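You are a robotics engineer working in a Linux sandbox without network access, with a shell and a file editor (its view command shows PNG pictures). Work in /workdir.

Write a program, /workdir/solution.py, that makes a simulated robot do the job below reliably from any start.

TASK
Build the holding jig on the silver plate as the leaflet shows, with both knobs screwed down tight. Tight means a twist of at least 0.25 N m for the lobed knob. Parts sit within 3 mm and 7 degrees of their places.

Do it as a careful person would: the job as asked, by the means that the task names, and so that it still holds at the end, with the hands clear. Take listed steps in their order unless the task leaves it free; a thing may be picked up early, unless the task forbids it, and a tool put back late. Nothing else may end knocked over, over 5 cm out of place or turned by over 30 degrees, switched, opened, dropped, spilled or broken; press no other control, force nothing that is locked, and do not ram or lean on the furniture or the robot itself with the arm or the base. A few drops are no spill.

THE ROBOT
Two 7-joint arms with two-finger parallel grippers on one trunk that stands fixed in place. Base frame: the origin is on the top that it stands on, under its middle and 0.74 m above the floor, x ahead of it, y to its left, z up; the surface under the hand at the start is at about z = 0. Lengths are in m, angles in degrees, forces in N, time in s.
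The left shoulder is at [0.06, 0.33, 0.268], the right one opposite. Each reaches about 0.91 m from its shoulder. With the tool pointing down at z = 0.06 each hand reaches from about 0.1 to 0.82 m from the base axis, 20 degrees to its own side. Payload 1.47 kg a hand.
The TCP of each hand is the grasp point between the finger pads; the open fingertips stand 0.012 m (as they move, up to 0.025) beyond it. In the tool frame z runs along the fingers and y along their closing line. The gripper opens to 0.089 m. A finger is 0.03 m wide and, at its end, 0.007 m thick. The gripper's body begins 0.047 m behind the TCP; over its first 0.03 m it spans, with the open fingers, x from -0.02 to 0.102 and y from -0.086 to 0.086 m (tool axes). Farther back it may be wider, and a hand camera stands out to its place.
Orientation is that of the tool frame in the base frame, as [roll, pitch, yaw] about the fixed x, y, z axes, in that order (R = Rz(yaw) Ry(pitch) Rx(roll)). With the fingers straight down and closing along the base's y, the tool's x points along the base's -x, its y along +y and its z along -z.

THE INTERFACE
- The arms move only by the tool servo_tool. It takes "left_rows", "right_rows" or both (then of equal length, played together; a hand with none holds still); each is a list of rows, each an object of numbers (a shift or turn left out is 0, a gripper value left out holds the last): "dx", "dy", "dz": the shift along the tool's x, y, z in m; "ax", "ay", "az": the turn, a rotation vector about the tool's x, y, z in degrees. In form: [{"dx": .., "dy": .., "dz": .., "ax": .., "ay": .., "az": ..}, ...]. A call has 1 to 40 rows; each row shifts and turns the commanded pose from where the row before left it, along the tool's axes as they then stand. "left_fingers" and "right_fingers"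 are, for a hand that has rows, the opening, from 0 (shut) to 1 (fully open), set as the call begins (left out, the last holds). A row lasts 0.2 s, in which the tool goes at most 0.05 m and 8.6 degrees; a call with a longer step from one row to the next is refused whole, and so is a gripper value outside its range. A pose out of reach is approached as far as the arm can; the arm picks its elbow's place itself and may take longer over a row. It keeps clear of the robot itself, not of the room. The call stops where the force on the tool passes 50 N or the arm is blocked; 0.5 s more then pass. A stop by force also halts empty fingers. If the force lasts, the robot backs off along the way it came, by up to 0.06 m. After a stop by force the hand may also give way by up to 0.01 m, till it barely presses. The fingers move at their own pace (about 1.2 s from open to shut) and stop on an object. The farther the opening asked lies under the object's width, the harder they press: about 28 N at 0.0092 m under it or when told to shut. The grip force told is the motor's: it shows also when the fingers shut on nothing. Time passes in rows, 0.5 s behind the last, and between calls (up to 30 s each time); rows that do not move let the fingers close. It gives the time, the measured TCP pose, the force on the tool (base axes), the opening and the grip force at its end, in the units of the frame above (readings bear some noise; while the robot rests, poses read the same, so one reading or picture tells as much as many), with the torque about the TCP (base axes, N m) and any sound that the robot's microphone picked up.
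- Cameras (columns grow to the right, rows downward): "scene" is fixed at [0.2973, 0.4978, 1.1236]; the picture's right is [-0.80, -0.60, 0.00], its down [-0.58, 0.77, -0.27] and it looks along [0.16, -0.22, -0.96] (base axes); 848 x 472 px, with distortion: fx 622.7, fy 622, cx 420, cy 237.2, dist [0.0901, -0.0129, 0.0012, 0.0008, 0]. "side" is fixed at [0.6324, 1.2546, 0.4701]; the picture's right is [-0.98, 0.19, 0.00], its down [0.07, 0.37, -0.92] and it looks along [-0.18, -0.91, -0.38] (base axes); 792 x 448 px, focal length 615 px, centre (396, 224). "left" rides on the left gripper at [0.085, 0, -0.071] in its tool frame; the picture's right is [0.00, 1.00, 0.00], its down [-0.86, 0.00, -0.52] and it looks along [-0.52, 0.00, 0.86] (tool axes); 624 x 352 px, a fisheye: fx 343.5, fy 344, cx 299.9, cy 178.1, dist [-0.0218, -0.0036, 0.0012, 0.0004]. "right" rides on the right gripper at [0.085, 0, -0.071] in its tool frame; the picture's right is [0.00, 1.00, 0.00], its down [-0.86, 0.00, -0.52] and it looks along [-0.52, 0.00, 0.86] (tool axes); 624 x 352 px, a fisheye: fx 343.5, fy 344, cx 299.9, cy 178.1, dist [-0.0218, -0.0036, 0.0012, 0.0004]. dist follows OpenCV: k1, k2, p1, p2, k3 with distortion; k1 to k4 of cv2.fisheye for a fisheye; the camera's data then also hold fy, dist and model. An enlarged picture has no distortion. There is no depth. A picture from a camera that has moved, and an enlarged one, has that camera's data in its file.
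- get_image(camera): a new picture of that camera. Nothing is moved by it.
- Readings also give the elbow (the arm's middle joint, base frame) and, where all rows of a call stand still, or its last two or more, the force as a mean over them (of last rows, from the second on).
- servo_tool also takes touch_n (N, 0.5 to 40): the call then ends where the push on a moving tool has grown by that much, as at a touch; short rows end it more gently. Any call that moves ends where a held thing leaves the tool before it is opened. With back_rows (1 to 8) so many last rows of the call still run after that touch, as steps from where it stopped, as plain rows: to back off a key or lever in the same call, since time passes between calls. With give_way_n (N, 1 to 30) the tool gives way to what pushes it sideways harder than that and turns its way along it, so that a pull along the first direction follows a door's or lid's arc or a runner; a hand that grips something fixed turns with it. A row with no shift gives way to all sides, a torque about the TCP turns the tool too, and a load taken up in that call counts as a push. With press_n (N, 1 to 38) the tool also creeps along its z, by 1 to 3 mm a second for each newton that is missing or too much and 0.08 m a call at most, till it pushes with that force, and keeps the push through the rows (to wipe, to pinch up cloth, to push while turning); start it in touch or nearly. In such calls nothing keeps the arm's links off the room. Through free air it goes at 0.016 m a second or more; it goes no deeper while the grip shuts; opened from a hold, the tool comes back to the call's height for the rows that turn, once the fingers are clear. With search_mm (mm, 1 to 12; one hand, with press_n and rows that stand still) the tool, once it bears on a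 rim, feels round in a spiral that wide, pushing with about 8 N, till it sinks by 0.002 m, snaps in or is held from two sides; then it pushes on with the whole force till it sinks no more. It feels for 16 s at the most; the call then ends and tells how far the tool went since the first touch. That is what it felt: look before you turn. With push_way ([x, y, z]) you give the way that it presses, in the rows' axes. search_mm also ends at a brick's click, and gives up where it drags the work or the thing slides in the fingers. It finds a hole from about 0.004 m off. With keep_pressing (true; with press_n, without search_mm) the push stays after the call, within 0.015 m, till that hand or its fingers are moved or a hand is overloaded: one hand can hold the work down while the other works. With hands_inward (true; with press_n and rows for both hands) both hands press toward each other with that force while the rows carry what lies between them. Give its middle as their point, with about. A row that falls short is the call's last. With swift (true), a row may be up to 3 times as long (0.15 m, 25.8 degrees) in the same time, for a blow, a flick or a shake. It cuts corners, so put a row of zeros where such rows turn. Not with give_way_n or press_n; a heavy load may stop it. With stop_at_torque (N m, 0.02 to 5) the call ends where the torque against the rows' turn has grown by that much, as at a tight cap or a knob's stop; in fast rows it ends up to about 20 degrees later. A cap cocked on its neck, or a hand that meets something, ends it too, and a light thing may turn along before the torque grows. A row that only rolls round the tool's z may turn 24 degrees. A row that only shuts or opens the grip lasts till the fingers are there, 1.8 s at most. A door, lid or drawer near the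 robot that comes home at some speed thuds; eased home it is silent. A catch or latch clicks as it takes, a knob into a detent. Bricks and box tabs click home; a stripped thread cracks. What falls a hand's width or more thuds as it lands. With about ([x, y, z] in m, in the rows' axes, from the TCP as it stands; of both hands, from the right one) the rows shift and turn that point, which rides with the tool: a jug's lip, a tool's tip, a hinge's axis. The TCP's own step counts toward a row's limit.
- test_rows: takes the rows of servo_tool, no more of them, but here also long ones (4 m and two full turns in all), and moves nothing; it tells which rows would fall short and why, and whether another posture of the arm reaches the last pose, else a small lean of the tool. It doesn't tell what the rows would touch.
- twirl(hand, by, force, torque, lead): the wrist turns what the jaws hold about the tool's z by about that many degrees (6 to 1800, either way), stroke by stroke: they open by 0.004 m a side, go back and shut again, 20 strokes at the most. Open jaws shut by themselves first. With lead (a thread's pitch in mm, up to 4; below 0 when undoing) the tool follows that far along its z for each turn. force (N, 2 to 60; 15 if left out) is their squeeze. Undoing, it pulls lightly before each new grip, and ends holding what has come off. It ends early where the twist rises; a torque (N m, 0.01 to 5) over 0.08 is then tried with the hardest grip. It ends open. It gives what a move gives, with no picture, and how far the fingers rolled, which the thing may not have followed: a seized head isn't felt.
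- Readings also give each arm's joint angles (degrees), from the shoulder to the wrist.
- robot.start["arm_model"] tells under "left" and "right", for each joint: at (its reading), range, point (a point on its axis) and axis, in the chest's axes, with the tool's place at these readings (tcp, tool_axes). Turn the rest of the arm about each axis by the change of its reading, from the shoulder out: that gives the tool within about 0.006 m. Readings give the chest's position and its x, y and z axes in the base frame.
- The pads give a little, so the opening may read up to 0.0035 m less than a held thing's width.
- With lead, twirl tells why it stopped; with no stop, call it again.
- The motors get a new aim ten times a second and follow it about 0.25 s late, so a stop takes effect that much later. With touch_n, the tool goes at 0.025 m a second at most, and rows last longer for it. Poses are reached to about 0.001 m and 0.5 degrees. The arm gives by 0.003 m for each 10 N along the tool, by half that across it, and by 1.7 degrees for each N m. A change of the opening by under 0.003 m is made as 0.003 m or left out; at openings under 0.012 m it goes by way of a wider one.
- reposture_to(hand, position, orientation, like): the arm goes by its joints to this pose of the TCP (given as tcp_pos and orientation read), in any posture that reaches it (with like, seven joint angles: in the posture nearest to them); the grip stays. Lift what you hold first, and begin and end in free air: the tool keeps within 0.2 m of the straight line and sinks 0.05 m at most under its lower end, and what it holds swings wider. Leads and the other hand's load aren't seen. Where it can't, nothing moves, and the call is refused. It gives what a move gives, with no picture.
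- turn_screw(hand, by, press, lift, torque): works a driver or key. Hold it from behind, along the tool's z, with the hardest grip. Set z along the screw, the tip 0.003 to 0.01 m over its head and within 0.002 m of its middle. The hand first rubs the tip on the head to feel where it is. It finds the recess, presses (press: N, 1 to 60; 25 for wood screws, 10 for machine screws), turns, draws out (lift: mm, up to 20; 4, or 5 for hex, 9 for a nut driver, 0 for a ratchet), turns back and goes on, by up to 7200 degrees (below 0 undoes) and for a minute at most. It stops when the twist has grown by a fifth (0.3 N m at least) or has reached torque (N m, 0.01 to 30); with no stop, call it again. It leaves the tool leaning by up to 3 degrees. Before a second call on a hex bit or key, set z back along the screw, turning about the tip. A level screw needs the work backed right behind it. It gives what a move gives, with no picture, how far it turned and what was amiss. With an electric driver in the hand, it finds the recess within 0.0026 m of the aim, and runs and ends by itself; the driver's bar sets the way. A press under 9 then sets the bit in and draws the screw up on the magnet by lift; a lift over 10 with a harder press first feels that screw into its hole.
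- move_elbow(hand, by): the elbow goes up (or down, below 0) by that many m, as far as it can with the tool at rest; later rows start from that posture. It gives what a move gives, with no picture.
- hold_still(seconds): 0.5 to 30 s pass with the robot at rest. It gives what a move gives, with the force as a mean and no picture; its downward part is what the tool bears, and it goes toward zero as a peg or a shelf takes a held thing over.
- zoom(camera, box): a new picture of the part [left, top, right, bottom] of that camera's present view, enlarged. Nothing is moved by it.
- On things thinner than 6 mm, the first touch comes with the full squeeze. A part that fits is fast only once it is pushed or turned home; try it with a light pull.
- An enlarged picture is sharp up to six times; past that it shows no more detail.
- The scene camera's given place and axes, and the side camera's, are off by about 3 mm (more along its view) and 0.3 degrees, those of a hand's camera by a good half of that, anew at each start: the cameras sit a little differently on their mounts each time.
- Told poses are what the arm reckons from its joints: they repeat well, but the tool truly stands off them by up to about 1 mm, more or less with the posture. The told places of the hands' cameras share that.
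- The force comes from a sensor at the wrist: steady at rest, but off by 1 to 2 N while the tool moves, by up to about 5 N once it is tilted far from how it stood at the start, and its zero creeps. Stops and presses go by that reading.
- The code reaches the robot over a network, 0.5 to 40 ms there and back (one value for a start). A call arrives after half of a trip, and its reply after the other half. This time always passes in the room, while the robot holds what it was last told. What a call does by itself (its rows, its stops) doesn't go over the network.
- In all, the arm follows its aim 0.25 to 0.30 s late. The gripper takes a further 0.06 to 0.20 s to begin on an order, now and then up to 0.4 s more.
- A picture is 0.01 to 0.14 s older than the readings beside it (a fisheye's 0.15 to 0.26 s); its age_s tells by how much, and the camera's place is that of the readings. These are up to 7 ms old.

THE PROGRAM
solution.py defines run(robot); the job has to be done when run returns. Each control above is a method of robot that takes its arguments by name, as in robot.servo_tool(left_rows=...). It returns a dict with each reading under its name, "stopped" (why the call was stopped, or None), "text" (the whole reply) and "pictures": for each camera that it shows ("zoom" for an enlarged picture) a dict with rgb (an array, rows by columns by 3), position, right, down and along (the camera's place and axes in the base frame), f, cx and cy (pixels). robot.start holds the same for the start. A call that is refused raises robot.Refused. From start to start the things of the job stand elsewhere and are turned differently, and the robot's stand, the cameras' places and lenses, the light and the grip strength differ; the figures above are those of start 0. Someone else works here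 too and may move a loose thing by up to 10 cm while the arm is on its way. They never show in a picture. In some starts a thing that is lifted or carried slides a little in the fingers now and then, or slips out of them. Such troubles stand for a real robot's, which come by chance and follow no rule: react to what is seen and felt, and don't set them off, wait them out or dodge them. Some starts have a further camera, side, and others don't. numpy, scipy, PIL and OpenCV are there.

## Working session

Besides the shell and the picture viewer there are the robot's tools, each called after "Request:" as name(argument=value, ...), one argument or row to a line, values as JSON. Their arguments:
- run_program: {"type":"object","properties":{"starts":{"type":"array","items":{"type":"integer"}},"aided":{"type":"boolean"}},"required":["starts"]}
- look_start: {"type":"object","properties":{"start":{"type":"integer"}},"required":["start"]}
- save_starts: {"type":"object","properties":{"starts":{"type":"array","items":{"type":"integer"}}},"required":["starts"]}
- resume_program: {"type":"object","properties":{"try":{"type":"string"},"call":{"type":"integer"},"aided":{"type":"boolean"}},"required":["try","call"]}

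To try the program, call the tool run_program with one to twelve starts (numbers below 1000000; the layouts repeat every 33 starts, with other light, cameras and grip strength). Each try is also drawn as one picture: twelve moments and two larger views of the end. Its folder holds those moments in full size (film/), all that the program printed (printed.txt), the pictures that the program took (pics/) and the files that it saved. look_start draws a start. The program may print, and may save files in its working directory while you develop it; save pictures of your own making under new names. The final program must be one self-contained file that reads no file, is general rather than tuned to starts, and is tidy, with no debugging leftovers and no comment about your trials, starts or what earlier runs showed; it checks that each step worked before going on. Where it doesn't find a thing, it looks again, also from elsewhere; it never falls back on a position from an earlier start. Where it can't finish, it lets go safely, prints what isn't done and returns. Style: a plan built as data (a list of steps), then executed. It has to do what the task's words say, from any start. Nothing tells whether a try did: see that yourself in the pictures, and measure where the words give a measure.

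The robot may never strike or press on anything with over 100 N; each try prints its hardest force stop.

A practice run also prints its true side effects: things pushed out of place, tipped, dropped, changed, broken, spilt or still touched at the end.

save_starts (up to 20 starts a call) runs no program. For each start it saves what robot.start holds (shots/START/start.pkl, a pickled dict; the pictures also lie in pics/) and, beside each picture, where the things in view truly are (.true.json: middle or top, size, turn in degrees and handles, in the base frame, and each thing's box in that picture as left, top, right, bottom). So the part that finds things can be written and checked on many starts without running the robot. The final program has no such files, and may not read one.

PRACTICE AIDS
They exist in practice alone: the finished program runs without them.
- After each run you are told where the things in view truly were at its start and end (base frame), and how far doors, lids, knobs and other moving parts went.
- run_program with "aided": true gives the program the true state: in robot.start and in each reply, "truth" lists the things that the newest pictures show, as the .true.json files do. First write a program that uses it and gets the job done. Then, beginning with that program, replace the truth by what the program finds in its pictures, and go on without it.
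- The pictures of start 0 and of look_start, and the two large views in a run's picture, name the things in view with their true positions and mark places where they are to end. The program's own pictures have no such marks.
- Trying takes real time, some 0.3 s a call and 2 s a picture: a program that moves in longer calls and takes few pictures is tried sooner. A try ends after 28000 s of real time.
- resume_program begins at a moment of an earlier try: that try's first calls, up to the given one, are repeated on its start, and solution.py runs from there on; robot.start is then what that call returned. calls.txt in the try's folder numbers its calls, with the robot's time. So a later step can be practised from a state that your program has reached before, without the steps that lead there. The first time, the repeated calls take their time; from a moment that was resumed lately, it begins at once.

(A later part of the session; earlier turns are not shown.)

View /workdir/v/leaf.png

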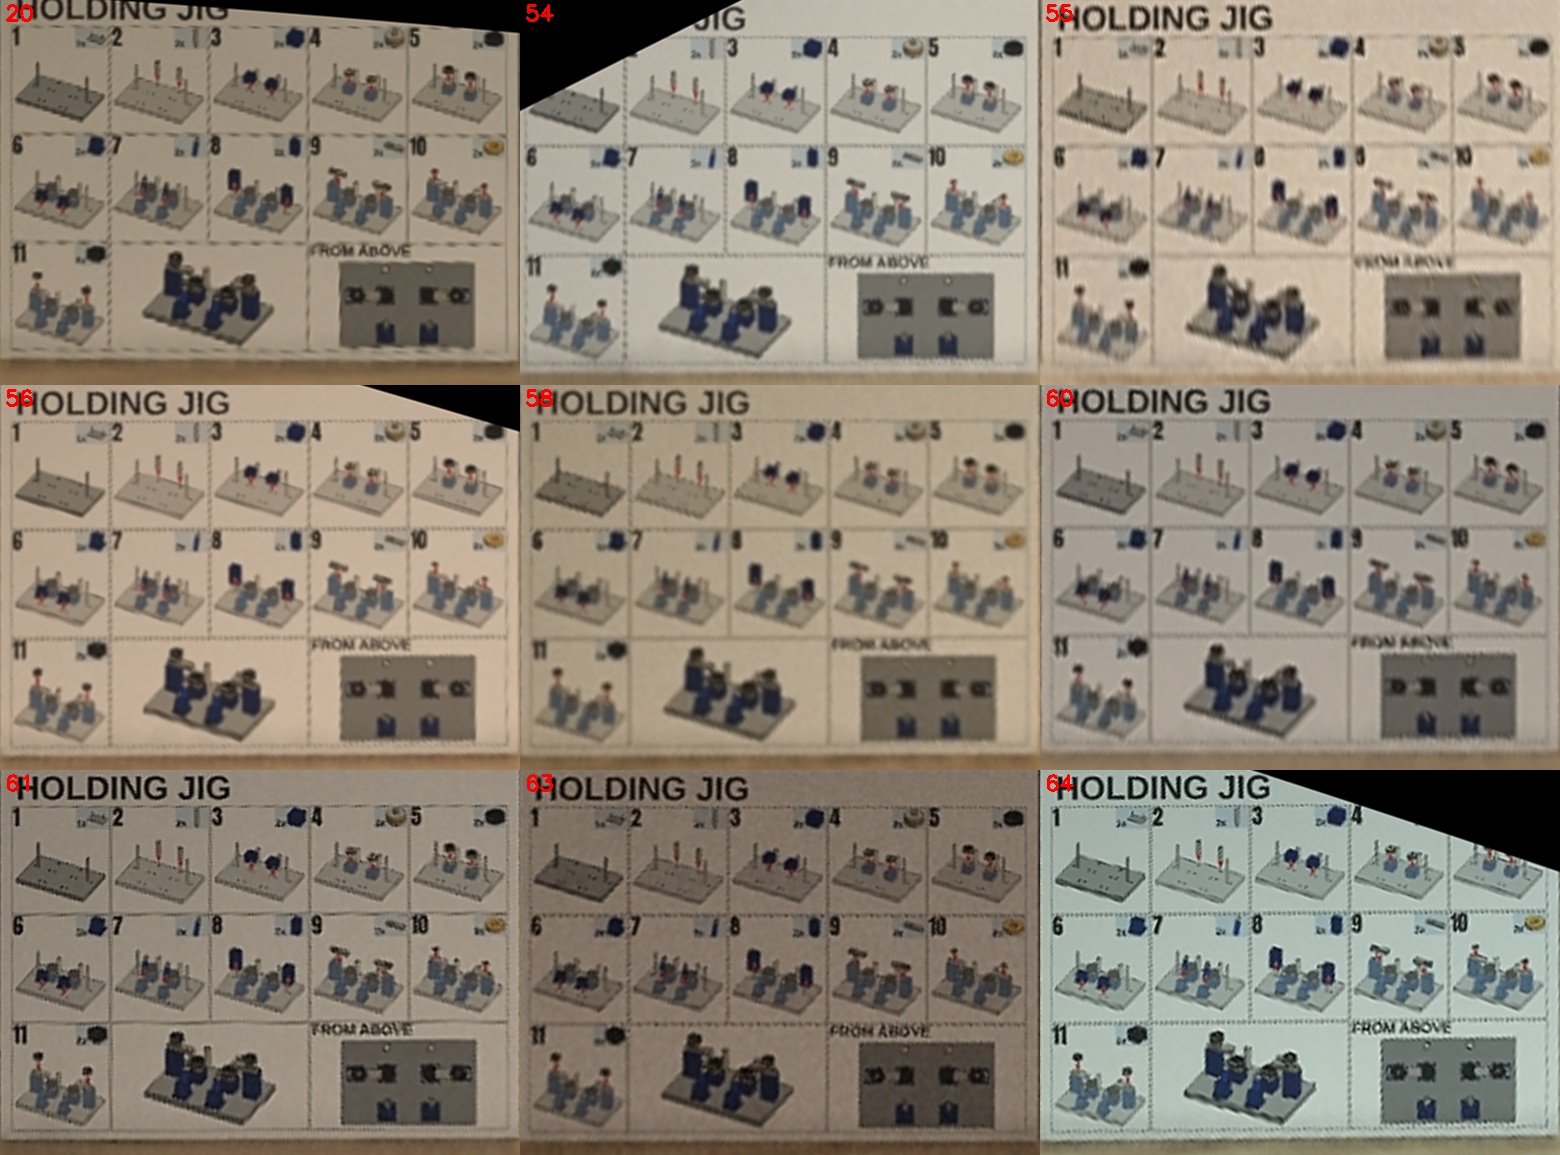

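Request:
run_program(
  starts=[56,89,57,59,62,132,134,136,139,141,143,146],
  aided=true,
)

```text
start 56: the program ran to its end; ended at 1486 s after 488 calls; force stops 0; side effects: none; picture: runs/027_start56/film.png
truly, at the start (base frame, m): jig plate middle [0.454, 0.338, 0.06], turned -135.0 degrees; riser block middle [0.733, 0.402, 0.021], turned 84.0 degrees; load cell middle [0.659, 0.562, 0.029], turned -135.0 degrees; rest pad middle [0.546, 0.54, 0.029], turned -135.0 degrees; probe holder middle [0.799, 0.514, 0.017], turned 165.0 degrees; touch probe middle [0.615, 0.517, 0.041], turned -135.0 degrees; stop post middle [0.572, 0.475, 0.047], turned -135.0 degrees; clamp tower middle [0.761, 0.569, 0.057], turned -135.0 degrees; clamp arm middle [0.72, 0.622, 0.032], turned -135.0 degrees; brass washer middle [0.672, 0.663, 0.032], turned -135.0 degrees; riser block middle [0.217, 0.014, 0.032], turned -137.0 degrees; load cell middle [0.246, 0.129, 0.029], turned -137.0 degrees; rest pad middle [0.133, 0.111, 0.029], turned -137.0 degrees; probe holder middle [0.331, -0.07, 0.017], turned 55.0 degrees; touch probe middle [0.2, 0.086, 0.041], turned -137.0 degrees; stop post middle [0.156, 0.045, 0.047], turned -137.0 degrees
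truly, at the end (base frame, m): jig plate middle [0.453, 0.338, 0.06], turned -135.0 degrees; riser block middle [0.435, 0.295, 0.028], turned 45.0 degrees; load cell middle [0.498, 0.357, 0.055], turned -151.0 degrees; rest pad middle [0.498, 0.357, 0.07], turned -119.0 degrees; probe holder middle [0.381, 0.349, 0.033], turned -135.0 degrees; touch probe middle [0.451, 0.403, 0.069], turned -177.0 degrees; stop post middle [0.535, 0.319, 0.043], turned -88.0 degrees; clamp tower middle [0.391, 0.251, 0.053], turned 45.0 degrees; clamp arm middle [0.404, 0.263, 0.093], turned 45.0 degrees; brass washer middle [0.537, 0.397, 0.105], turned -166.0 degrees; riser block middle [0.498, 0.357, 0.028], turned -135.0 degrees; load cell middle [0.435, 0.295, 0.055], turned -44.0 degrees; rest pad middle [0.435, 0.295, 0.07], turned 49.0 degrees; probe holder middle [0.444, 0.41, 0.033], turned -135.0 degrees; touch probe middle [0.389, 0.341, 0.069], turned -46.0 degrees; stop post middle [0.473, 0.257, 0.043], turned -59.0 degrees
left stop post: done.
right stop post: done.
left riser block: done.
right riser block: done.
left load cell: the move was stopped in row 6 (left hand): the held thing left the tool.
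left load cell: done.
right load cell: done.
left rest pad: done.
right rest pad: the fingers did not close on the rest pad.
right rest pad: done.
left probe holder: done.
right probe holder: done.
left touch probe: done.
right touch probe: done.
left clamp tower: done.
right clamp tower: done.
left clamp arm: the move was stopped in row 8 (left hand): the held thing left the tool.
left clamp arm: done.
right clamp arm: done.
left brass washer: done.
right brass washer: done.
left lobed knob: done.
right lobed knob: done.

start 89: the program ran to its end; ended at 1255 s after 424 calls; force stops 0; side effects: none; picture: runs/027_start89/film.png
truly, at the start (base frame, m): jig plate middle [0.454, 0.338, 0.06], turned -135.0 degrees; riser block middle [0.733, 0.402, 0.021], turned 84.0 degrees; load cell middle [0.659, 0.562, 0.029], turned -135.0 degrees; rest pad middle [0.546, 0.54, 0.029], turned -135.0 degrees; probe holder middle [0.799, 0.514, 0.017], turned 165.0 degrees; touch probe middle [0.615, 0.517, 0.041], turned -135.0 degrees; stop post middle [0.572, 0.475, 0.047], turned -135.0 degrees; clamp tower middle [0.761, 0.569, 0.057], turned -135.0 degrees; clamp arm middle [0.72, 0.622, 0.032], turned -135.0 degrees; brass washer middle [0.672, 0.663, 0.032], turned -135.0 degrees; riser block middle [0.217, 0.014, 0.032], turned -137.0 degrees; load cell middle [0.246, 0.129, 0.029], turned -137.0 degrees; rest pad middle [0.133, 0.111, 0.029], turned -137.0 degrees; probe holder middle [0.331, -0.07, 0.017], turned 55.0 degrees; touch probe middle [0.2, 0.086, 0.041], turned -137.0 degrees; stop post middle [0.156, 0.045, 0.047], turned -137.0 degrees
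truly, at the end (base frame, m): jig plate middle [0.454, 0.338, 0.06], turned -135.0 degrees; riser block middle [0.436, 0.294, 0.028], turned -135.0 degrees; load cell middle [0.498, 0.356, 0.055], turned -44.0 degrees; rest pad middle [0.499, 0.355, 0.07], turned -150.0 degrees; probe holder middle [0.382, 0.348, 0.033], turned -135.0 degrees; touch probe middle [0.451, 0.403, 0.069], turned -136.0 degrees; stop post middle [0.536, 0.319, 0.043], turned -92.0 degrees; clamp tower middle [0.392, 0.25, 0.053], turned 46.0 degrees; clamp arm middle [0.53, 0.388, 0.093], turned -134.0 degrees; brass washer middle [0.537, 0.396, 0.105], turned -90.0 degrees; riser block middle [0.498, 0.356, 0.028], turned -135.0 degrees; load cell middle [0.436, 0.294, 0.055], turned -45.0 degrees; rest pad middle [0.437, 0.294, 0.07], turned 46.0 degrees; probe holder middle [0.444, 0.41, 0.033], turned -135.0 degrees; touch probe middle [0.39, 0.34, 0.069], turned 57.0 degrees; stop post middle [0.474, 0.256, 0.043], turned -60.0 degrees
left stop post: done.
right stop post: done.
left riser block: done.
right riser block: the riser block would not go in.
right riser block: the riser block would not go in.
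right riser block: done.
left load cell: done.
right load cell: done.
left rest pad: done.
right rest pad: the fingers did not close on the rest pad.
right rest pad: done.
left probe holder: done.
right probe holder: done.
left touch probe: done.
right touch probe: done.
left clamp tower: done.
right clamp tower: done.
left clamp arm: done.
right clamp arm: done.
left brass washer: done.
right brass washer: done.
left lobed knob: done.
right lobed knob: done.

start 57: the program ran to its end; ended at 1272 s after 407 calls; force stops 0; side effects: none; picture: runs/027_start57/film.png
truly, at the start (base frame, m): jig plate middle [0.454, 0.338, 0.06], turned -135.0 degrees; riser block middle [0.721, 0.385, 0.021], turned -133.0 degrees; load cell middle [0.663, 0.549, 0.029], turned -136.0 degrees; rest pad middle [0.549, 0.528, 0.029], turned -136.0 degrees; probe holder middle [0.798, 0.443, 0.017], turned 95.0 degrees; touch probe middle [0.617, 0.505, 0.041], turned -136.0 degrees; stop post middle [0.575, 0.463, 0.047], turned -136.0 degrees; clamp tower middle [0.764, 0.556, 0.057], turned -136.0 degrees; clamp arm middle [0.724, 0.609, 0.032], turned -136.0 degrees; brass washer middle [0.675, 0.651, 0.032], turned -136.0 degrees; riser block middle [0.324, 0.003, 0.021], turned -124.0 degrees; load cell middle [0.296, -0.05, 0.016], turned 146.0 degrees; rest pad middle [0.131, 0.098, 0.029], turned -131.0 degrees; probe holder middle [0.283, 0.078, 0.037], turned -131.0 degrees; touch probe middle [0.201, 0.082, 0.041], turned -131.0 degrees; stop post middle [0.162, 0.036, 0.047], turned -131.0 degrees
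truly, at the end (base frame, m): jig plate middle [0.454, 0.338, 0.06], turned -135.0 degrees; riser block middle [0.498, 0.356, 0.028], turned 45.0 degrees; load cell middle [0.499, 0.356, 0.055], turned -45.0 degrees; rest pad middle [0.499, 0.357, 0.07], turned -120.0 degrees; probe holder middle [0.382, 0.347, 0.033], turned -135.0 degrees; touch probe middle [0.451, 0.403, 0.069], turned -122.0 degrees; stop post middle [0.536, 0.319, 0.043], turned -91.0 degrees; clamp tower middle [0.392, 0.25, 0.053], turned 45.0 degrees; clamp arm middle [0.53, 0.387, 0.093], turned -134.0 degrees; brass washer middle [0.537, 0.396, 0.105], turned -76.0 degrees; riser block middle [0.436, 0.294, 0.028], turned 45.0 degrees; load cell middle [0.437, 0.294, 0.055], turned 154.0 degrees; rest pad middle [0.437, 0.294, 0.07], turned 14.0 degrees; probe holder middle [0.444, 0.41, 0.033], turned -135.0 degrees; touch probe middle [0.389, 0.34, 0.069], turned 1.0 degrees; stop post middle [0.473, 0.257, 0.043], turned 75.0 degrees
left stop post: done.
right stop post: done.
left riser block: the riser block would not go in.
left riser block: the riser block would not go in.
left riser block: done.
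right riser block: done.
left load cell: done.
right load cell: done.
left rest pad: done.
right rest pad: done.
left probe holder: done.
right probe holder: done.
left touch probe: done.
right touch probe: done.
left clamp tower: done.
right clamp tower: done.
left clamp arm: done.
right clamp arm: done.
left brass washer: done.
right brass washer: done.
left lobed knob: done.
right lobed knob: done.

start 59: the program ran to its end; ended at 1098 s after 363 calls; force stops 0; side effects: none; picture: runs/027_start59/film.png
truly, at the start (base frame, m): jig plate middle [0.454, 0.338, 0.06], turned -135.0 degrees; riser block middle [0.651, 0.438, 0.032], turned -135.0 degrees; load cell middle [0.757, 0.456, 0.016], turned 37.0 degrees; rest pad middle [0.564, 0.531, 0.029], turned -135.0 degrees; probe holder middle [0.737, 0.39, 0.017], turned 49.0 degrees; touch probe middle [0.632, 0.509, 0.041], turned -135.0 degrees; stop post middle [0.59, 0.467, 0.047], turned -135.0 degrees; clamp tower middle [0.779, 0.562, 0.057], turned -135.0 degrees; clamp arm middle [0.737, 0.614, 0.032], turned -135.0 degrees; brass washer middle [0.688, 0.655, 0.032], turned -135.0 degrees; riser block middle [0.219, 0.011, 0.032], turned -137.0 degrees; load cell middle [0.297, -0.035, 0.016], turned -138.0 degrees; rest pad middle [0.135, 0.107, 0.029], turned -137.0 degrees; probe holder middle [0.285, 0.069, 0.037], turned -137.0 degrees; touch probe middle [0.203, 0.083, 0.041], turned -137.0 degrees; stop post middle [0.159, 0.042, 0.047], turned -137.0 degrees
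truly, at the end (base frame, m): jig plate middle [0.454, 0.338, 0.06], turned -135.0 degrees; riser block middle [0.498, 0.356, 0.028], turned 45.0 degrees; load cell middle [0.436, 0.294, 0.055], turned 130.0 degrees; rest pad middle [0.499, 0.356, 0.07], turned -29.0 degrees; probe holder middle [0.382, 0.347, 0.033], turned -135.0 degrees; touch probe middle [0.452, 0.402, 0.069], turned -79.0 degrees; stop post middle [0.536, 0.319, 0.043], turned -74.0 degrees; clamp tower middle [0.392, 0.25, 0.053], turned 45.0 degrees; clamp arm middle [0.405, 0.263, 0.093], turned 45.0 degrees; brass washer middle [0.537, 0.396, 0.105], turned -119.0 degrees; riser block middle [0.436, 0.294, 0.028], turned -135.0 degrees; load cell middle [0.499, 0.356, 0.055], turned 66.0 degrees; rest pad middle [0.437, 0.294, 0.07], turned 1.0 degrees; probe holder middle [0.444, 0.41, 0.033], turned -135.0 degrees; touch probe middle [0.389, 0.34, 0.069], turned 57.0 degrees; stop post middle [0.474, 0.256, 0.043], turned -44.0 degrees
left stop post: done.
right stop post: done.
left riser block: done.
right riser block: done.
left load cell: done.
right load cell: done.
left rest pad: done.
right rest pad: done.
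left probe holder: done.
right probe holder: done.
left touch probe: done.
right touch probe: done.
left clamp tower: done.
right clamp tower: done.
left clamp arm: done.
right clamp arm: done.
left brass washer: done.
right brass washer: done.
left lobed knob: done.
right lobed knob: done.

start 62: the program ran to its end; ended at 1204 s after 394 calls; force stops 0; side effects: none; picture: runs/027_start62/film.png
truly, at the start (base frame, m): jig plate middle [0.454, 0.338, 0.06], turned -135.0 degrees; riser block middle [0.757, 0.417, 0.021], turned -38.0 degrees; load cell middle [0.675, 0.557, 0.029], turned -142.0 degrees; rest pad middle [0.56, 0.549, 0.029], turned -142.0 degrees; probe holder middle [0.863, 0.472, 0.017], turned 104.0 degrees; touch probe middle [0.625, 0.518, 0.041], turned -142.0 degrees; stop post middle [0.577, 0.482, 0.047], turned -142.0 degrees; clamp tower middle [0.777, 0.552, 0.057], turned -142.0 degrees; clamp arm middle [0.742, 0.609, 0.032], turned -142.0 degrees; brass washer middle [0.699, 0.656, 0.032], turned -142.0 degrees; riser block middle [0.232, 0.004, 0.032], turned -132.0 degrees; load cell middle [0.252, 0.121, 0.029], turned -132.0 degrees; rest pad middle [0.14, 0.093, 0.029], turned -132.0 degrees; probe holder middle [0.308, 0.006, 0.023], turned -134.0 degrees; touch probe middle [0.21, 0.074, 0.041], turned -132.0 degrees; stop post middle [0.17, 0.03, 0.047], turned -132.0 degrees
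truly, at the end (base frame, m): jig plate middle [0.454, 0.338, 0.06], turned -135.0 degrees; riser block middle [0.498, 0.356, 0.028], turned 45.0 degrees; load cell middle [0.499, 0.356, 0.055], turned -77.0 degrees; rest pad middle [0.499, 0.356, 0.07], turned -30.0 degrees; probe holder middle [0.382, 0.347, 0.033], turned -135.0 degrees; touch probe middle [0.451, 0.402, 0.069], turned -166.0 degrees; stop post middle [0.536, 0.319, 0.043], turned -60.0 degrees; clamp tower middle [0.392, 0.25, 0.053], turned 45.0 degrees; clamp arm middle [0.405, 0.263, 0.093], turned 45.0 degrees; brass washer middle [0.537, 0.396, 0.105], turned -121.0 degrees; riser block middle [0.436, 0.294, 0.028], turned -135.0 degrees; load cell middle [0.436, 0.294, 0.055], turned -73.0 degrees; rest pad middle [0.437, 0.294, 0.07], turned 15.0 degrees; probe holder middle [0.444, 0.41, 0.033], turned -135.0 degrees; touch probe middle [0.389, 0.34, 0.069], turned 90.0 degrees; stop post middle [0.473, 0.256, 0.043], turned -47.0 degrees
left stop post: done.
right stop post: done.
left riser block: done.
right riser block: done.
left load cell: done.
right load cell: done.
left rest pad: done.
right rest pad: done.
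left probe holder: done.
right probe holder: the move was stopped in row 15 (left hand): the held thing left the tool.
right probe holder: done.
left touch probe: done.
right touch probe: done.
left clamp tower: done.
right clamp tower: done.
left clamp arm: done.
right clamp arm: done.
left brass washer: done.
right brass washer: done.
left lobed knob: done.
right lobed knob: done.

start 132: the program ran to its end; ended at 1152 s after 367 calls; force stops 0; side effects: none; picture: runs/027_start132/film.png
truly, at the start (base frame, m): jig plate middle [0.454, 0.338, 0.06], turned -135.0 degrees; riser block middle [0.687, 0.341, 0.021], turned 110.0 degrees; load cell middle [0.725, 0.416, 0.016], turned -133.0 degrees; rest pad middle [0.567, 0.542, 0.029], turned -137.0 degrees; probe holder middle [0.831, 0.449, 0.017], turned 58.0 degrees; touch probe middle [0.635, 0.518, 0.041], turned -137.0 degrees; stop post middle [0.591, 0.477, 0.047], turned -137.0 degrees; clamp tower middle [0.783, 0.566, 0.057], turned -137.0 degrees; clamp arm middle [0.744, 0.619, 0.032], turned -137.0 degrees; brass washer middle [0.696, 0.662, 0.032], turned -137.0 degrees; riser block middle [0.263, -0.071, 0.021], turned 138.0 degrees; load cell middle [0.362, 0.018, 0.016], turned -37.0 degrees; rest pad middle [0.121, 0.115, 0.029], turned -138.0 degrees; probe holder middle [0.305, -0.063, 0.017], turned 6.0 degrees; touch probe middle [0.188, 0.09, 0.041], turned -138.0 degrees; stop post middle [0.144, 0.05, 0.047], turned -138.0 degrees
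truly, at the end (base frame, m): jig plate middle [0.454, 0.338, 0.06], turned -135.0 degrees; riser block middle [0.498, 0.356, 0.028], turned 45.0 degrees; load cell middle [0.499, 0.356, 0.055], turned 169.0 degrees; rest pad middle [0.499, 0.357, 0.07], turned -180.0 degrees; probe holder middle [0.382, 0.348, 0.033], turned -135.0 degrees; touch probe middle [0.452, 0.403, 0.069], turned -165.0 degrees; stop post middle [0.536, 0.319, 0.043], turned -118.0 degrees; clamp tower middle [0.392, 0.251, 0.053], turned 45.0 degrees; clamp arm middle [0.405, 0.263, 0.093], turned 45.0 degrees; brass washer middle [0.537, 0.395, 0.105], turned -120.0 degrees; riser block middle [0.436, 0.294, 0.028], turned -135.0 degrees; load cell middle [0.436, 0.294, 0.055], turned -26.0 degrees; rest pad middle [0.436, 0.294, 0.07], turned 14.0 degrees; probe holder middle [0.444, 0.41, 0.033], turned -135.0 degrees; touch probe middle [0.389, 0.34, 0.069], turned -13.0 degrees; stop post middle [0.473, 0.256, 0.043], turned -73.0 degrees
left stop post: done.
right stop post: done.
left riser block: done.
right riser block: done.
left load cell: done.
right load cell: done.
left rest pad: done.
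right rest pad: done.
left probe holder: done.
right probe holder: done.
left touch probe: done.
right touch probe: done.
left clamp tower: done.
right clamp tower: done.
left clamp arm: done.
right clamp arm: done.
left brass washer: done.
right brass washer: done.
left lobed knob: done.
right lobed knob: done.

start 134: the program ran to its end; ended at 1365 s after 453 calls; force stops 0; side effects: none; picture: runs/027_start134/film.png
truly, at the start (base frame, m): jig plate middle [0.454, 0.338, 0.06], turned -135.0 degrees; riser block middle [0.677, 0.339, 0.021], turned 67.0 degrees; load cell middle [0.742, 0.443, 0.016], turned -46.0 degrees; rest pad middle [0.564, 0.531, 0.029], turned -135.0 degrees; probe holder middle [0.861, 0.481, 0.017], turned 90.0 degrees; touch probe middle [0.632, 0.509, 0.041], turned -135.0 degrees; stop post middle [0.59, 0.467, 0.047], turned -135.0 degrees; clamp tower middle [0.779, 0.562, 0.057], turned -135.0 degrees; clamp arm middle [0.737, 0.614, 0.032], turned -135.0 degrees; brass washer middle [0.688, 0.655, 0.032], turned -135.0 degrees; riser block middle [0.296, -0.041, 0.021], turned 122.0 degrees; load cell middle [0.25, 0.127, 0.029], turned -135.0 degrees; rest pad middle [0.136, 0.104, 0.029], turned -135.0 degrees; probe holder middle [0.344, 0.057, 0.023], turned -136.0 degrees; touch probe middle [0.205, 0.082, 0.041], turned -135.0 degrees; stop post middle [0.163, 0.04, 0.047], turned -135.0 degrees
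truly, at the end (base frame, m): jig plate middle [0.454, 0.338, 0.06], turned -135.0 degrees; riser block middle [0.498, 0.356, 0.028], turned 44.0 degrees; load cell middle [0.499, 0.356, 0.055], turned 80.0 degrees; rest pad middle [0.498, 0.356, 0.07], turned 180.0 degrees; probe holder middle [0.444, 0.41, 0.033], turned -134.0 degrees; touch probe middle [0.452, 0.403, 0.069], turned -178.0 degrees; stop post middle [0.536, 0.319, 0.043], turned -106.0 degrees; clamp tower middle [0.392, 0.25, 0.053], turned 45.0 degrees; clamp arm middle [0.405, 0.263, 0.093], turned 45.0 degrees; brass washer middle [0.538, 0.396, 0.105], turned -121.0 degrees; riser block middle [0.436, 0.294, 0.028], turned 45.0 degrees; load cell middle [0.436, 0.294, 0.055], turned -136.0 degrees; rest pad middle [0.437, 0.293, 0.07], turned 11.0 degrees; probe holder middle [0.382, 0.348, 0.033], turned -134.0 degrees; touch probe middle [0.39, 0.341, 0.069], turned 57.0 degrees; stop post middle [0.473, 0.256, 0.043], turned -32.0 degrees
left stop post: done.
right stop post: done.
left riser block: the riser block would not go in.
left riser block: the riser block would not go in.
left riser block: the move was stopped in row 7 (left hand): the held thing left the tool.
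left riser block: done.
right riser block: done.
left load cell: done.
right load cell: done.
left rest pad: done.
right rest pad: done.
left probe holder: the move was stopped in row 9 (left hand): the held thing left the tool.
left probe holder: the move was stopped in row 22 (left hand): the held thing left the tool.
left probe holder: done.
right probe holder: done.
left touch probe: done.
right touch probe: done.
left clamp tower: done.
right clamp tower: done.
left clamp arm: done.
right clamp arm: done.
left brass washer: done.
right brass washer: done.
left lobed knob: done.
right lobed knob: done.

start 136: the program ran to its end; ended at 1055 s after 352 calls; force stops 0; side effects: none; picture: runs/027_start136/film.png
truly, at the start (base frame, m): jig plate middle [0.419, 0.303, 0.06], turned -135.0 degrees; riser block middle [0.7, 0.354, 0.021], turned 155.0 degrees; load cell middle [0.643, 0.506, 0.029], turned -136.0 degrees; rest pad middle [0.53, 0.486, 0.029], turned -136.0 degrees; probe holder middle [0.68, 0.451, 0.037], turned -136.0 degrees; touch probe middle [0.598, 0.463, 0.041], turned -136.0 degrees; stop post middle [0.555, 0.421, 0.047], turned -136.0 degrees; clamp tower middle [0.745, 0.513, 0.057], turned -136.0 degrees; clamp arm middle [0.705, 0.565, 0.032], turned -136.0 degrees; brass washer middle [0.657, 0.608, 0.032], turned -136.0 degrees; riser block middle [0.255, -0.059, 0.021], turned 55.0 degrees; load cell middle [0.214, 0.091, 0.029], turned -135.0 degrees; rest pad middle [0.101, 0.069, 0.029], turned -135.0 degrees; probe holder middle [0.28, -0.02, 0.024], turned -79.0 degrees; touch probe middle [0.17, 0.047, 0.041], turned -135.0 degrees; stop post middle [0.127, 0.004, 0.047], turned -135.0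 degrees
truly, at the end (base frame, m): jig plate middle [0.419, 0.303, 0.06], turned -135.0 degrees; riser block middle [0.46, 0.319, 0.036], turned -135.0 degrees; load cell middle [0.463, 0.626, 0.016], turned -139.0 degrees; rest pad middle [0.53, 0.486, 0.029], turned -136.0 degrees; probe holder middle [0.68, 0.451, 0.037], turned -136.0 degrees; touch probe middle [0.598, 0.463, 0.041], turned -136.0 degrees; stop post middle [0.5, 0.284, 0.043], turned -103.0 degrees; clamp tower middle [0.745, 0.513, 0.057], turned -136.0 degrees; clamp arm middle [0.705, 0.565, 0.032], turned -136.0 degrees; brass washer middle [0.657, 0.608, 0.032], turned -136.0 degrees; riser block middle [0.4, 0.259, 0.028], turned -135.0 degrees; load cell middle [0.398, -0.092, 0.015], turned 97.0 degrees; rest pad middle [0.101, 0.069, 0.029], turned -135.0 degrees; probe holder middle [0.29, -0.018, 0.023], turned -79.0 degrees; touch probe middle [0.17, 0.047, 0.041], turned -135.0 degrees; stop post middle [0.438, 0.221, 0.043], turned -167.0 degrees
left stop post: done.
right stop post: done.
left riser block: done.
right riser block: done.
left load cell: the load cell would not go in.
left load cell: the load cell would not go in.
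left load cell: the load cell would not go in.
left load cell: the load cell would not go in.
left load cell: the move was stopped in row 7 (left hand): the held thing left the tool.
left load cell: the load cell would not go in.
left load cell: the load cell would not go in.
left load cell: the load cell would not go in.
left load cell: the load cell would not go in.
left load cell: the load cell would not go in.
left load cell: the load cell would not go in.
left load cell: the load cell would not go in.
left load cell: the load cell would not go in.
left load cell: the move was stopped in row 7 (left hand): the held thing left the tool.
left load cell: the load cell would not go in.
left load cell: the load cell would not go in.
left load cell: the load cell would not go in.
left load cell: the load cell would not go in.
left load cell: the load cell would not go in.
Stopped: the load cell could not be seated: the load cell would not go in.
Not done: left load cell, right load cell, left rest pad, right rest pad, left probe holder, right probe holder, left touch probe, right touch probe, left clamp tower, right clamp tower, left clamp arm, right clamp arm, left brass washer, right brass washer, left lobed knob, right lobed knob
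Traceback (most recent call last):
  File "solution.py", line 2358, in run
    fitter.fit_part(steps[0])
    ~~~~~~~~~~~~~~~^^^^^^^^^^
  File "solution.py", line 2436, in _fit_part2
    return _fit_part(self,step)
  File "solution.py", line 1986, in fit_part
    raise Setback(f"the {part.name} could not be seated: {trouble}")
<run_path>.Setback: the load cell could not be seated: the load cell would not go in

start 139: the program ran to its end; ended at 1134 s after 356 calls; force stops 0; side effects: none; picture: runs/027_start139/film.png
truly, at the start (base frame, m): jig plate middle [0.489, 0.373, 0.06], turned -135.0 degrees; riser block middle [0.795, 0.463, 0.021], turned 12.0 degrees; load cell middle [0.711, 0.602, 0.029], turned -136.0 degrees; rest pad middle [0.597, 0.582, 0.029], turned -136.0 degrees; probe holder middle [0.712, 0.448, 0.024], turned -133.0 degrees; touch probe middle [0.665, 0.559, 0.041], turned -136.0 degrees; stop post middle [0.622, 0.517, 0.047], turned -136.0 degrees; clamp tower middle [0.813, 0.608, 0.057], turned -136.0 degrees; clamp arm middle [0.773, 0.661, 0.032], turned -136.0 degrees; brass washer middle [0.725, 0.704, 0.032], turned -136.0 degrees; riser block middle [0.341, 0.018, 0.021], turned 106.0 degrees; load cell middle [0.274, -0.045, 0.016], turned 156.0 degrees; rest pad middle [0.129, 0.191, 0.029], turned -152.0 degrees; probe holder middle [0.452, 0.095, 0.017], turned 110.0 degrees; touch probe middle [0.188, 0.15, 0.041], turned -152.0 degrees; stop post middle [0.135, 0.122, 0.047], turned -152.0 degrees
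truly, at the end (base frame, m): jig plate middle [0.489, 0.373, 0.06], turned -135.0 degrees; riser block middle [0.471, 0.329, 0.028], turned -135.0 degrees; load cell middle [0.534, 0.392, 0.055], turned -43.0 degrees; rest pad middle [0.533, 0.392, 0.07], turned -90.0 degrees; probe holder middle [0.48, 0.446, 0.033], turned -135.0 degrees; touch probe middle [0.487, 0.438, 0.069], turned 169.0 degrees; stop post middle [0.571, 0.354, 0.043], turned -108.0 degrees; clamp tower middle [0.427, 0.286, 0.053], turned 44.0 degrees; clamp arm middle [0.44, 0.298, 0.093], turned 45.0 degrees; brass washer middle [0.431, 0.29, 0.105], turned -123.0 degrees; riser block middle [0.534, 0.392, 0.028], turned -135.0 degrees; load cell middle [0.471, 0.33, 0.055], turned -144.0 degrees; rest pad middle [0.471, 0.33, 0.07], turned -29.0 degrees; probe holder middle [0.417, 0.384, 0.033], turned -135.0 degrees; touch probe middle [0.425, 0.376, 0.069], turned 17.0 degrees; stop post middle [0.509, 0.292, 0.043], turned -59.0 degrees
left stop post: done.
right stop post: done.
left riser block: done.
right riser block: done.
left load cell: done.
right load cell: done.
left rest pad: done.
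right rest pad: done.
left probe holder: done.
right probe holder: done.
left touch probe: done.
right touch probe: done.
left clamp tower: done.
right clamp tower: done.
left clamp arm: done.
right clamp arm: done.
left brass washer: done.
right brass washer: done.
left lobed knob: done.
right lobed knob: done.

start 141: the program ran to its end; ended at 1203 s after 369 calls; force stops 0; side effects: none; picture: runs/027_start141/film.png
truly, at the start (base frame, m): jig plate middle [0.454, 0.338, 0.06], turned -135.0 degrees; riser block middle [0.731, 0.417, 0.021], turned -79.0 degrees; load cell middle [0.681, 0.373, 0.016], turned 143.0 degrees; rest pad middle [0.572, 0.546, 0.029], turned -130.0 degrees; probe holder middle [0.824, 0.412, 0.017], turned 47.0 degrees; touch probe middle [0.643, 0.531, 0.041], turned -130.0 degrees; stop post middle [0.605, 0.485, 0.047], turned -130.0 degrees; clamp tower middle [0.784, 0.598, 0.057], turned -130.0 degrees; clamp arm middle [0.737, 0.645, 0.032], turned -130.0 degrees; brass washer middle [0.685, 0.682, 0.032], turned -130.0 degrees; riser block middle [0.301, -0.047, 0.021], turned 59.0 degrees; load cell middle [0.364, 0.009, 0.016], turned -134.0 degrees; rest pad middle [0.122, 0.12, 0.029], turned -148.0 degrees; probe holder middle [0.261, 0.055, 0.037], turned -148.0 degrees; touch probe middle [0.184, 0.083, 0.041], turned -148.0 degrees; stop post middle [0.133, 0.051, 0.047], turned -148.0 degrees
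truly, at the end (base frame, m): jig plate middle [0.454, 0.338, 0.06], turned -135.0 degrees; riser block middle [0.498, 0.356, 0.028], turned -135.0 degrees; load cell middle [0.498, 0.356, 0.055], turned 147.0 degrees; rest pad middle [0.499, 0.356, 0.07], turned -93.0 degrees; probe holder middle [0.382, 0.348, 0.033], turned -135.0 degrees; touch probe middle [0.452, 0.403, 0.069], turned -123.0 degrees; stop post middle [0.535, 0.319, 0.043], turned -102.0 degrees; clamp tower middle [0.391, 0.251, 0.053], turned 46.0 degrees; clamp arm middle [0.404, 0.263, 0.093], turned 45.0 degrees; brass washer middle [0.538, 0.397, 0.105], turned 151.0 degrees; riser block middle [0.436, 0.294, 0.028], turned -134.0 degrees; load cell middle [0.436, 0.295, 0.055], turned -117.0 degrees; rest pad middle [0.436, 0.295, 0.07], turned 16.0 degrees; probe holder middle [0.444, 0.41, 0.033], turned -135.0 degrees; touch probe middle [0.39, 0.341, 0.069], turned 1.0 degrees; stop post middle [0.473, 0.256, 0.043], turned 0.0 degrees
left stop post: done.
right stop post: done.
left riser block: done.
right riser block: done.
left load cell: done.
right load cell: done.
left rest pad: done.
right rest pad: done.
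left probe holder: done.
right probe holder: the move was stopped in row 6 (left hand): the held thing left the tool.
right probe holder: done.
left touch probe: done.
right touch probe: done.
left clamp tower: done.
right clamp tower: done.
left clamp arm: done.
right clamp arm: done.
left brass washer: done.
right brass washer: done.
left lobed knob: done.
right lobed knob: done.

start 143: the program ran to its end; ended at 1290 s after 407 calls; force stops 0; side effects: none; picture: runs/027_start143/film.png
truly, at the start (base frame, m): jig plate middle [0.454, 0.338, 0.06], turned -135.0 degrees; riser block middle [0.713, 0.405, 0.021], turned -125.0 degrees; load cell middle [0.662, 0.566, 0.029], turned -128.0 degrees; rest pad middle [0.552, 0.531, 0.029], turned -128.0 degrees; probe holder middle [0.806, 0.431, 0.017], turned 34.0 degrees; touch probe middle [0.623, 0.517, 0.041], turned -128.0 degrees; stop post middle [0.585, 0.47, 0.047], turned -128.0 degrees; clamp tower middle [0.762, 0.587, 0.057], turned -128.0 degrees; clamp arm middle [0.715, 0.633, 0.032], turned -128.0 degrees; brass washer middle [0.661, 0.669, 0.032], turned -128.0 degrees; riser block middle [0.257, -0.052, 0.021], turned 103.0 degrees; load cell middle [0.25, 0.127, 0.029], turned -135.0 degrees; rest pad middle [0.136, 0.104, 0.029], turned -135.0 degrees; probe holder middle [0.345, 0.06, 0.024], turned -147.0 degrees; touch probe middle [0.205, 0.082, 0.041], turned -135.0 degrees; stop post middle [0.163, 0.04, 0.047], turned -135.0 degrees
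truly, at the end (base frame, m): jig plate middle [0.454, 0.338, 0.06], turned -135.0 degrees; riser block middle [0.498, 0.356, 0.028], turned 45.0 degrees; load cell middle [0.499, 0.356, 0.055], turned -54.0 degrees; rest pad middle [0.499, 0.356, 0.07], turned -61.0 degrees; probe holder middle [0.382, 0.348, 0.033], turned -135.0 degrees; touch probe middle [0.452, 0.402, 0.069], turned 126.0 degrees; stop post middle [0.536, 0.319, 0.043], turned -118.0 degrees; clamp tower middle [0.392, 0.25, 0.053], turned 46.0 degrees; clamp arm middle [0.53, 0.388, 0.093], turned -134.0 degrees; brass washer middle [0.537, 0.396, 0.105], turned -104.0 degrees; riser block middle [0.436, 0.294, 0.028], turned 45.0 degrees; load cell middle [0.436, 0.294, 0.055], turned -150.0 degrees; rest pad middle [0.437, 0.294, 0.07], turned 15.0 degrees; probe holder middle [0.445, 0.41, 0.033], turned -135.0 degrees; touch probe middle [0.389, 0.341, 0.069], turned 35.0 degrees; stop post middle [0.473, 0.256, 0.043], turned -47.0 degrees
left stop post: done.
right stop post: done.
left riser block: done.
right riser block: done.
left load cell: done.
right load cell: done.
left rest pad: done.
right rest pad: done.
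left probe holder: done.
right probe holder: the move was stopped in row 13 (left hand): the held thing left the tool.
right probe holder: done.
left touch probe: done.
right touch probe: done.
left clamp tower: done.
right clamp tower: done.
left clamp arm: done.
right clamp arm: done.
left brass washer: done.
right brass washer: done.
left lobed knob: done.
right lobed knob: done.

start 146: the program ran to its end; ended at 1210 s after 378 calls; force stops 0; side effects: none; picture: runs/027_start146/film.png
truly, at the start (base frame, m): jig plate middle [0.454, 0.338, 0.06], turned -135.0 degrees; riser block middle [0.712, 0.373, 0.021], turned -127.0 degrees; load cell middle [0.685, 0.543, 0.029], turned -139.0 degrees; rest pad middle [0.571, 0.529, 0.029], turned -139.0 degrees; probe holder middle [0.719, 0.486, 0.037], turned -139.0 degrees; touch probe middle [0.638, 0.502, 0.041], turned -139.0 degrees; stop post middle [0.592, 0.462, 0.047], turned -139.0 degrees; clamp tower middle [0.788, 0.543, 0.057], turned -139.0 degrees; clamp arm middle [0.75, 0.598, 0.032], turned -139.0 degrees; brass washer middle [0.704, 0.643, 0.032], turned -139.0 degrees; riser block middle [0.197, -0.005, 0.032], turned -136.0 degrees; load cell middle [0.337, 0.033, 0.016], turned 37.0 degrees; rest pad middle [0.111, 0.091, 0.029], turned -136.0 degrees; probe holder middle [0.319, -0.062, 0.017], turned 103.0 degrees; touch probe middle [0.179, 0.067, 0.041], turned -136.0 degrees; stop post middle [0.136, 0.026, 0.047], turned -136.0 degrees
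truly, at the end (base frame, m): jig plate middle [0.454, 0.338, 0.06], turned -135.0 degrees; riser block middle [0.498, 0.356, 0.028], turned -135.0 degrees; load cell middle [0.499, 0.356, 0.055], turned -45.0 degrees; rest pad middle [0.499, 0.356, 0.07], turned -45.0 degrees; probe holder middle [0.444, 0.41, 0.033], turned -135.0 degrees; touch probe middle [0.452, 0.403, 0.069], turned -179.0 degrees; stop post middle [0.536, 0.319, 0.043], turned -106.0 degrees; clamp tower middle [0.392, 0.251, 0.053], turned 45.0 degrees; clamp arm middle [0.405, 0.263, 0.093], turned 45.0 degrees; brass washer middle [0.537, 0.396, 0.105], turned -121.0 degrees; riser block middle [0.436, 0.294, 0.028], turned -135.0 degrees; load cell middle [0.437, 0.294, 0.055], turned 101.0 degrees; rest pad middle [0.437, 0.294, 0.07], turned 37.0 degrees; probe holder middle [0.382, 0.348, 0.033], turned -136.0 degrees; touch probe middle [0.389, 0.34, 0.069], turned 77.0 degrees; stop post middle [0.473, 0.256, 0.043], turned -72.0 degrees
left stop post: done.
right stop post: done.
left riser block: the riser block would not go in.
left riser block: the riser block would not go in.
left riser block: done.
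right riser block: done.
left load cell: done.
right load cell: done.
left rest pad: done.
right rest pad: done.
left probe holder: done.
right probe holder: done.
left touch probe: done.
right touch probe: done.
left clamp tower: done.
right clamp tower: done.
left clamp arm: done.
right clamp arm: done.
left brass washer: done.
right brass washer: done.
left lobed knob: done.
right lobed knob: done.
```

```bash
cd /workdir && awk '/=== STEP 2/,/=== STEP 4/' runs/027_start136/log.txt | cut -c1-200; awk '/=== STEP 4/,0' runs/027_start136/log.txt | head -24 | cut -c1-200
```

```text
214 #21 === STEP 2 left riser block
214 #21 choose riser block[699.7 354.0 20.4 y155.6 t0.2] 5.29 grasp (-0.00 -15.55 36.48) 20.00 36
219 #22 track riser block[700.1 354.9 19.9 y-25.0 t0.2] 0.94 (1.10 0.67)
224 #22 grip 36.00 36 (-0.09 -0.60 -0.48) (-0.20 -0.10 1.00)
231 #23 sight (0.92 -0.20 0.39) 0.62 0
231 #23 hold 0.33 (-0.36 -0.05 -0.37) 0.25 slid 0.70 (22.88 0.15 17.54) 32.29
234 #24 sight (1.32 -0.47 0.23) 0.72 0
234 #24 hold 0.51 (0.56 0.05 0.13) 0.10 slid 0.58 (2.35 0.07 0.12) 4.78
237 #24 felt 6.08
239 #24 pushed 1 6.08 (-0.40 1.10 1.60) (-0.40 0.44)
257 #24 pushed 0 2.23 (0.20 0.90 3.80) (-0.61 -0.71)
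259 #24 pushed 1 1.98 (0.10 0.60 1.70) (-0.63 -1.02)
277 #24 pushed 0 0.28 (0.10 1.00 3.20) (2.66 -2.34)
279 #24 pressed 0.23 (0.40 1.20 1.70)
282 #25 sight (1.43 -0.44 0.15) 0.71 0
282 #25 measure 0.61 (0.97 0.03 0.02) 3.45 0.61
282 #25 === STEP 3 right riser block
282 #25 choose riser block[254.7 -58.4 20.0 y54.7 t0.4] 6.41 grasp (5.77 -0.00 46.98) 10.00 36
286 #26 track riser block[255.2 -58.4 19.5 y-124.8 t0.3] 0.89 (0.60 0.64)
291 #26 grip 36.00 36 (-0.26 -0.40 -1.28) (-0.10 -0.30 0.40)
300 #26 follow 1.66 0.41
300 #27 sight (-0.27 -0.35 0.04) 0.35 0.18
300 #27 hold 0.67 (1.52 0.20 1.22) 0.91 slid 0.92 (-0.32 -0.23 4.74) 0.62
303 #27 felt 7.78
305 #27 pushed 0 -0.61 (-0.80 -1.00 0.30) (0.51 0.30)
307 #27 pressed -0.71 (-1.00 -1.10 0.30)
310 #28 sight (0.00 0.00 0.00) 0.00 0.18
310 #28 measure 0.92 (0.04 0.08 -0.46) 0.53 0.92
310 #28 === STEP 4 left load cell
310 #28 === STEP 4 left load cell
310 #28 choose load cell[642.8 506.6 27.5 y177.0 t0.5] 3.71 grasp (-0.00 0.00 29.44) 0.00 32
315 #28 follow 1.81 0.28
315 #29 track load cell[642.7 506.7 27.7 y176.7 t0.4] 0.83 (0.30 0.34)
320 #29 grip 32.00 32 (-0.05 0.13 0.24) (-0.20 -0.70 0.80)
326 #29 follow 1.77 0.73
326 #30 sight (-0.35 0.24 -0.01) 0.25 0.37
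326 #30 hold 0.76 (0.16 -0.37 -0.28) 0.33 slid 0.57 (0.28 -0.17 0.26) 21.49
330 #30 felt 13.71
332 #30 pushed 1 13.41 (-0.10 -0.70 1.10) (-0.92 0.54)
350 #30 pushed 2 13.61 (-0.30 -0.30 1.10) (-3.50 -0.29)
351 #30 SETBACK load cell the load cell would not go in
355 #31 sight (-0.11 -0.14 -0.02) 0.26 0.37
355 #31 hold 0.76 (-0.09 -0.15 -0.32) 0.22 slid 0.62 (0.40 -0.11 -0.49) 22.04
358 #31 felt 13.93
360 #31 pushed 1 14.03 (0.30 -0.30 0.80) (-0.54 0.55)
378 #31 pushed 2 14.03 (-0.80 -0.50 1.60) (-3.47 -0.17)
379 #31 SETBACK load cell the load cell would not go in
383 #32 sight (0.26 -0.09 0.06) 0.22 0.40
383 #32 hold 0.79 (0.42 0.15 -0.38) 0.44 slid 0.65 (1.36 0.10 -0.40) 14.28
386 #32 felt 14.24
388 #32 pushed 1 14.24 (0.10 -0.50 1.20) (-0.87 0.65)
406 #32 pushed 2 14.14 (-0.80 -0.20 1.60) (-3.45 -0.56)
407 #32 SETBACK load cell the load cell would not go in
```

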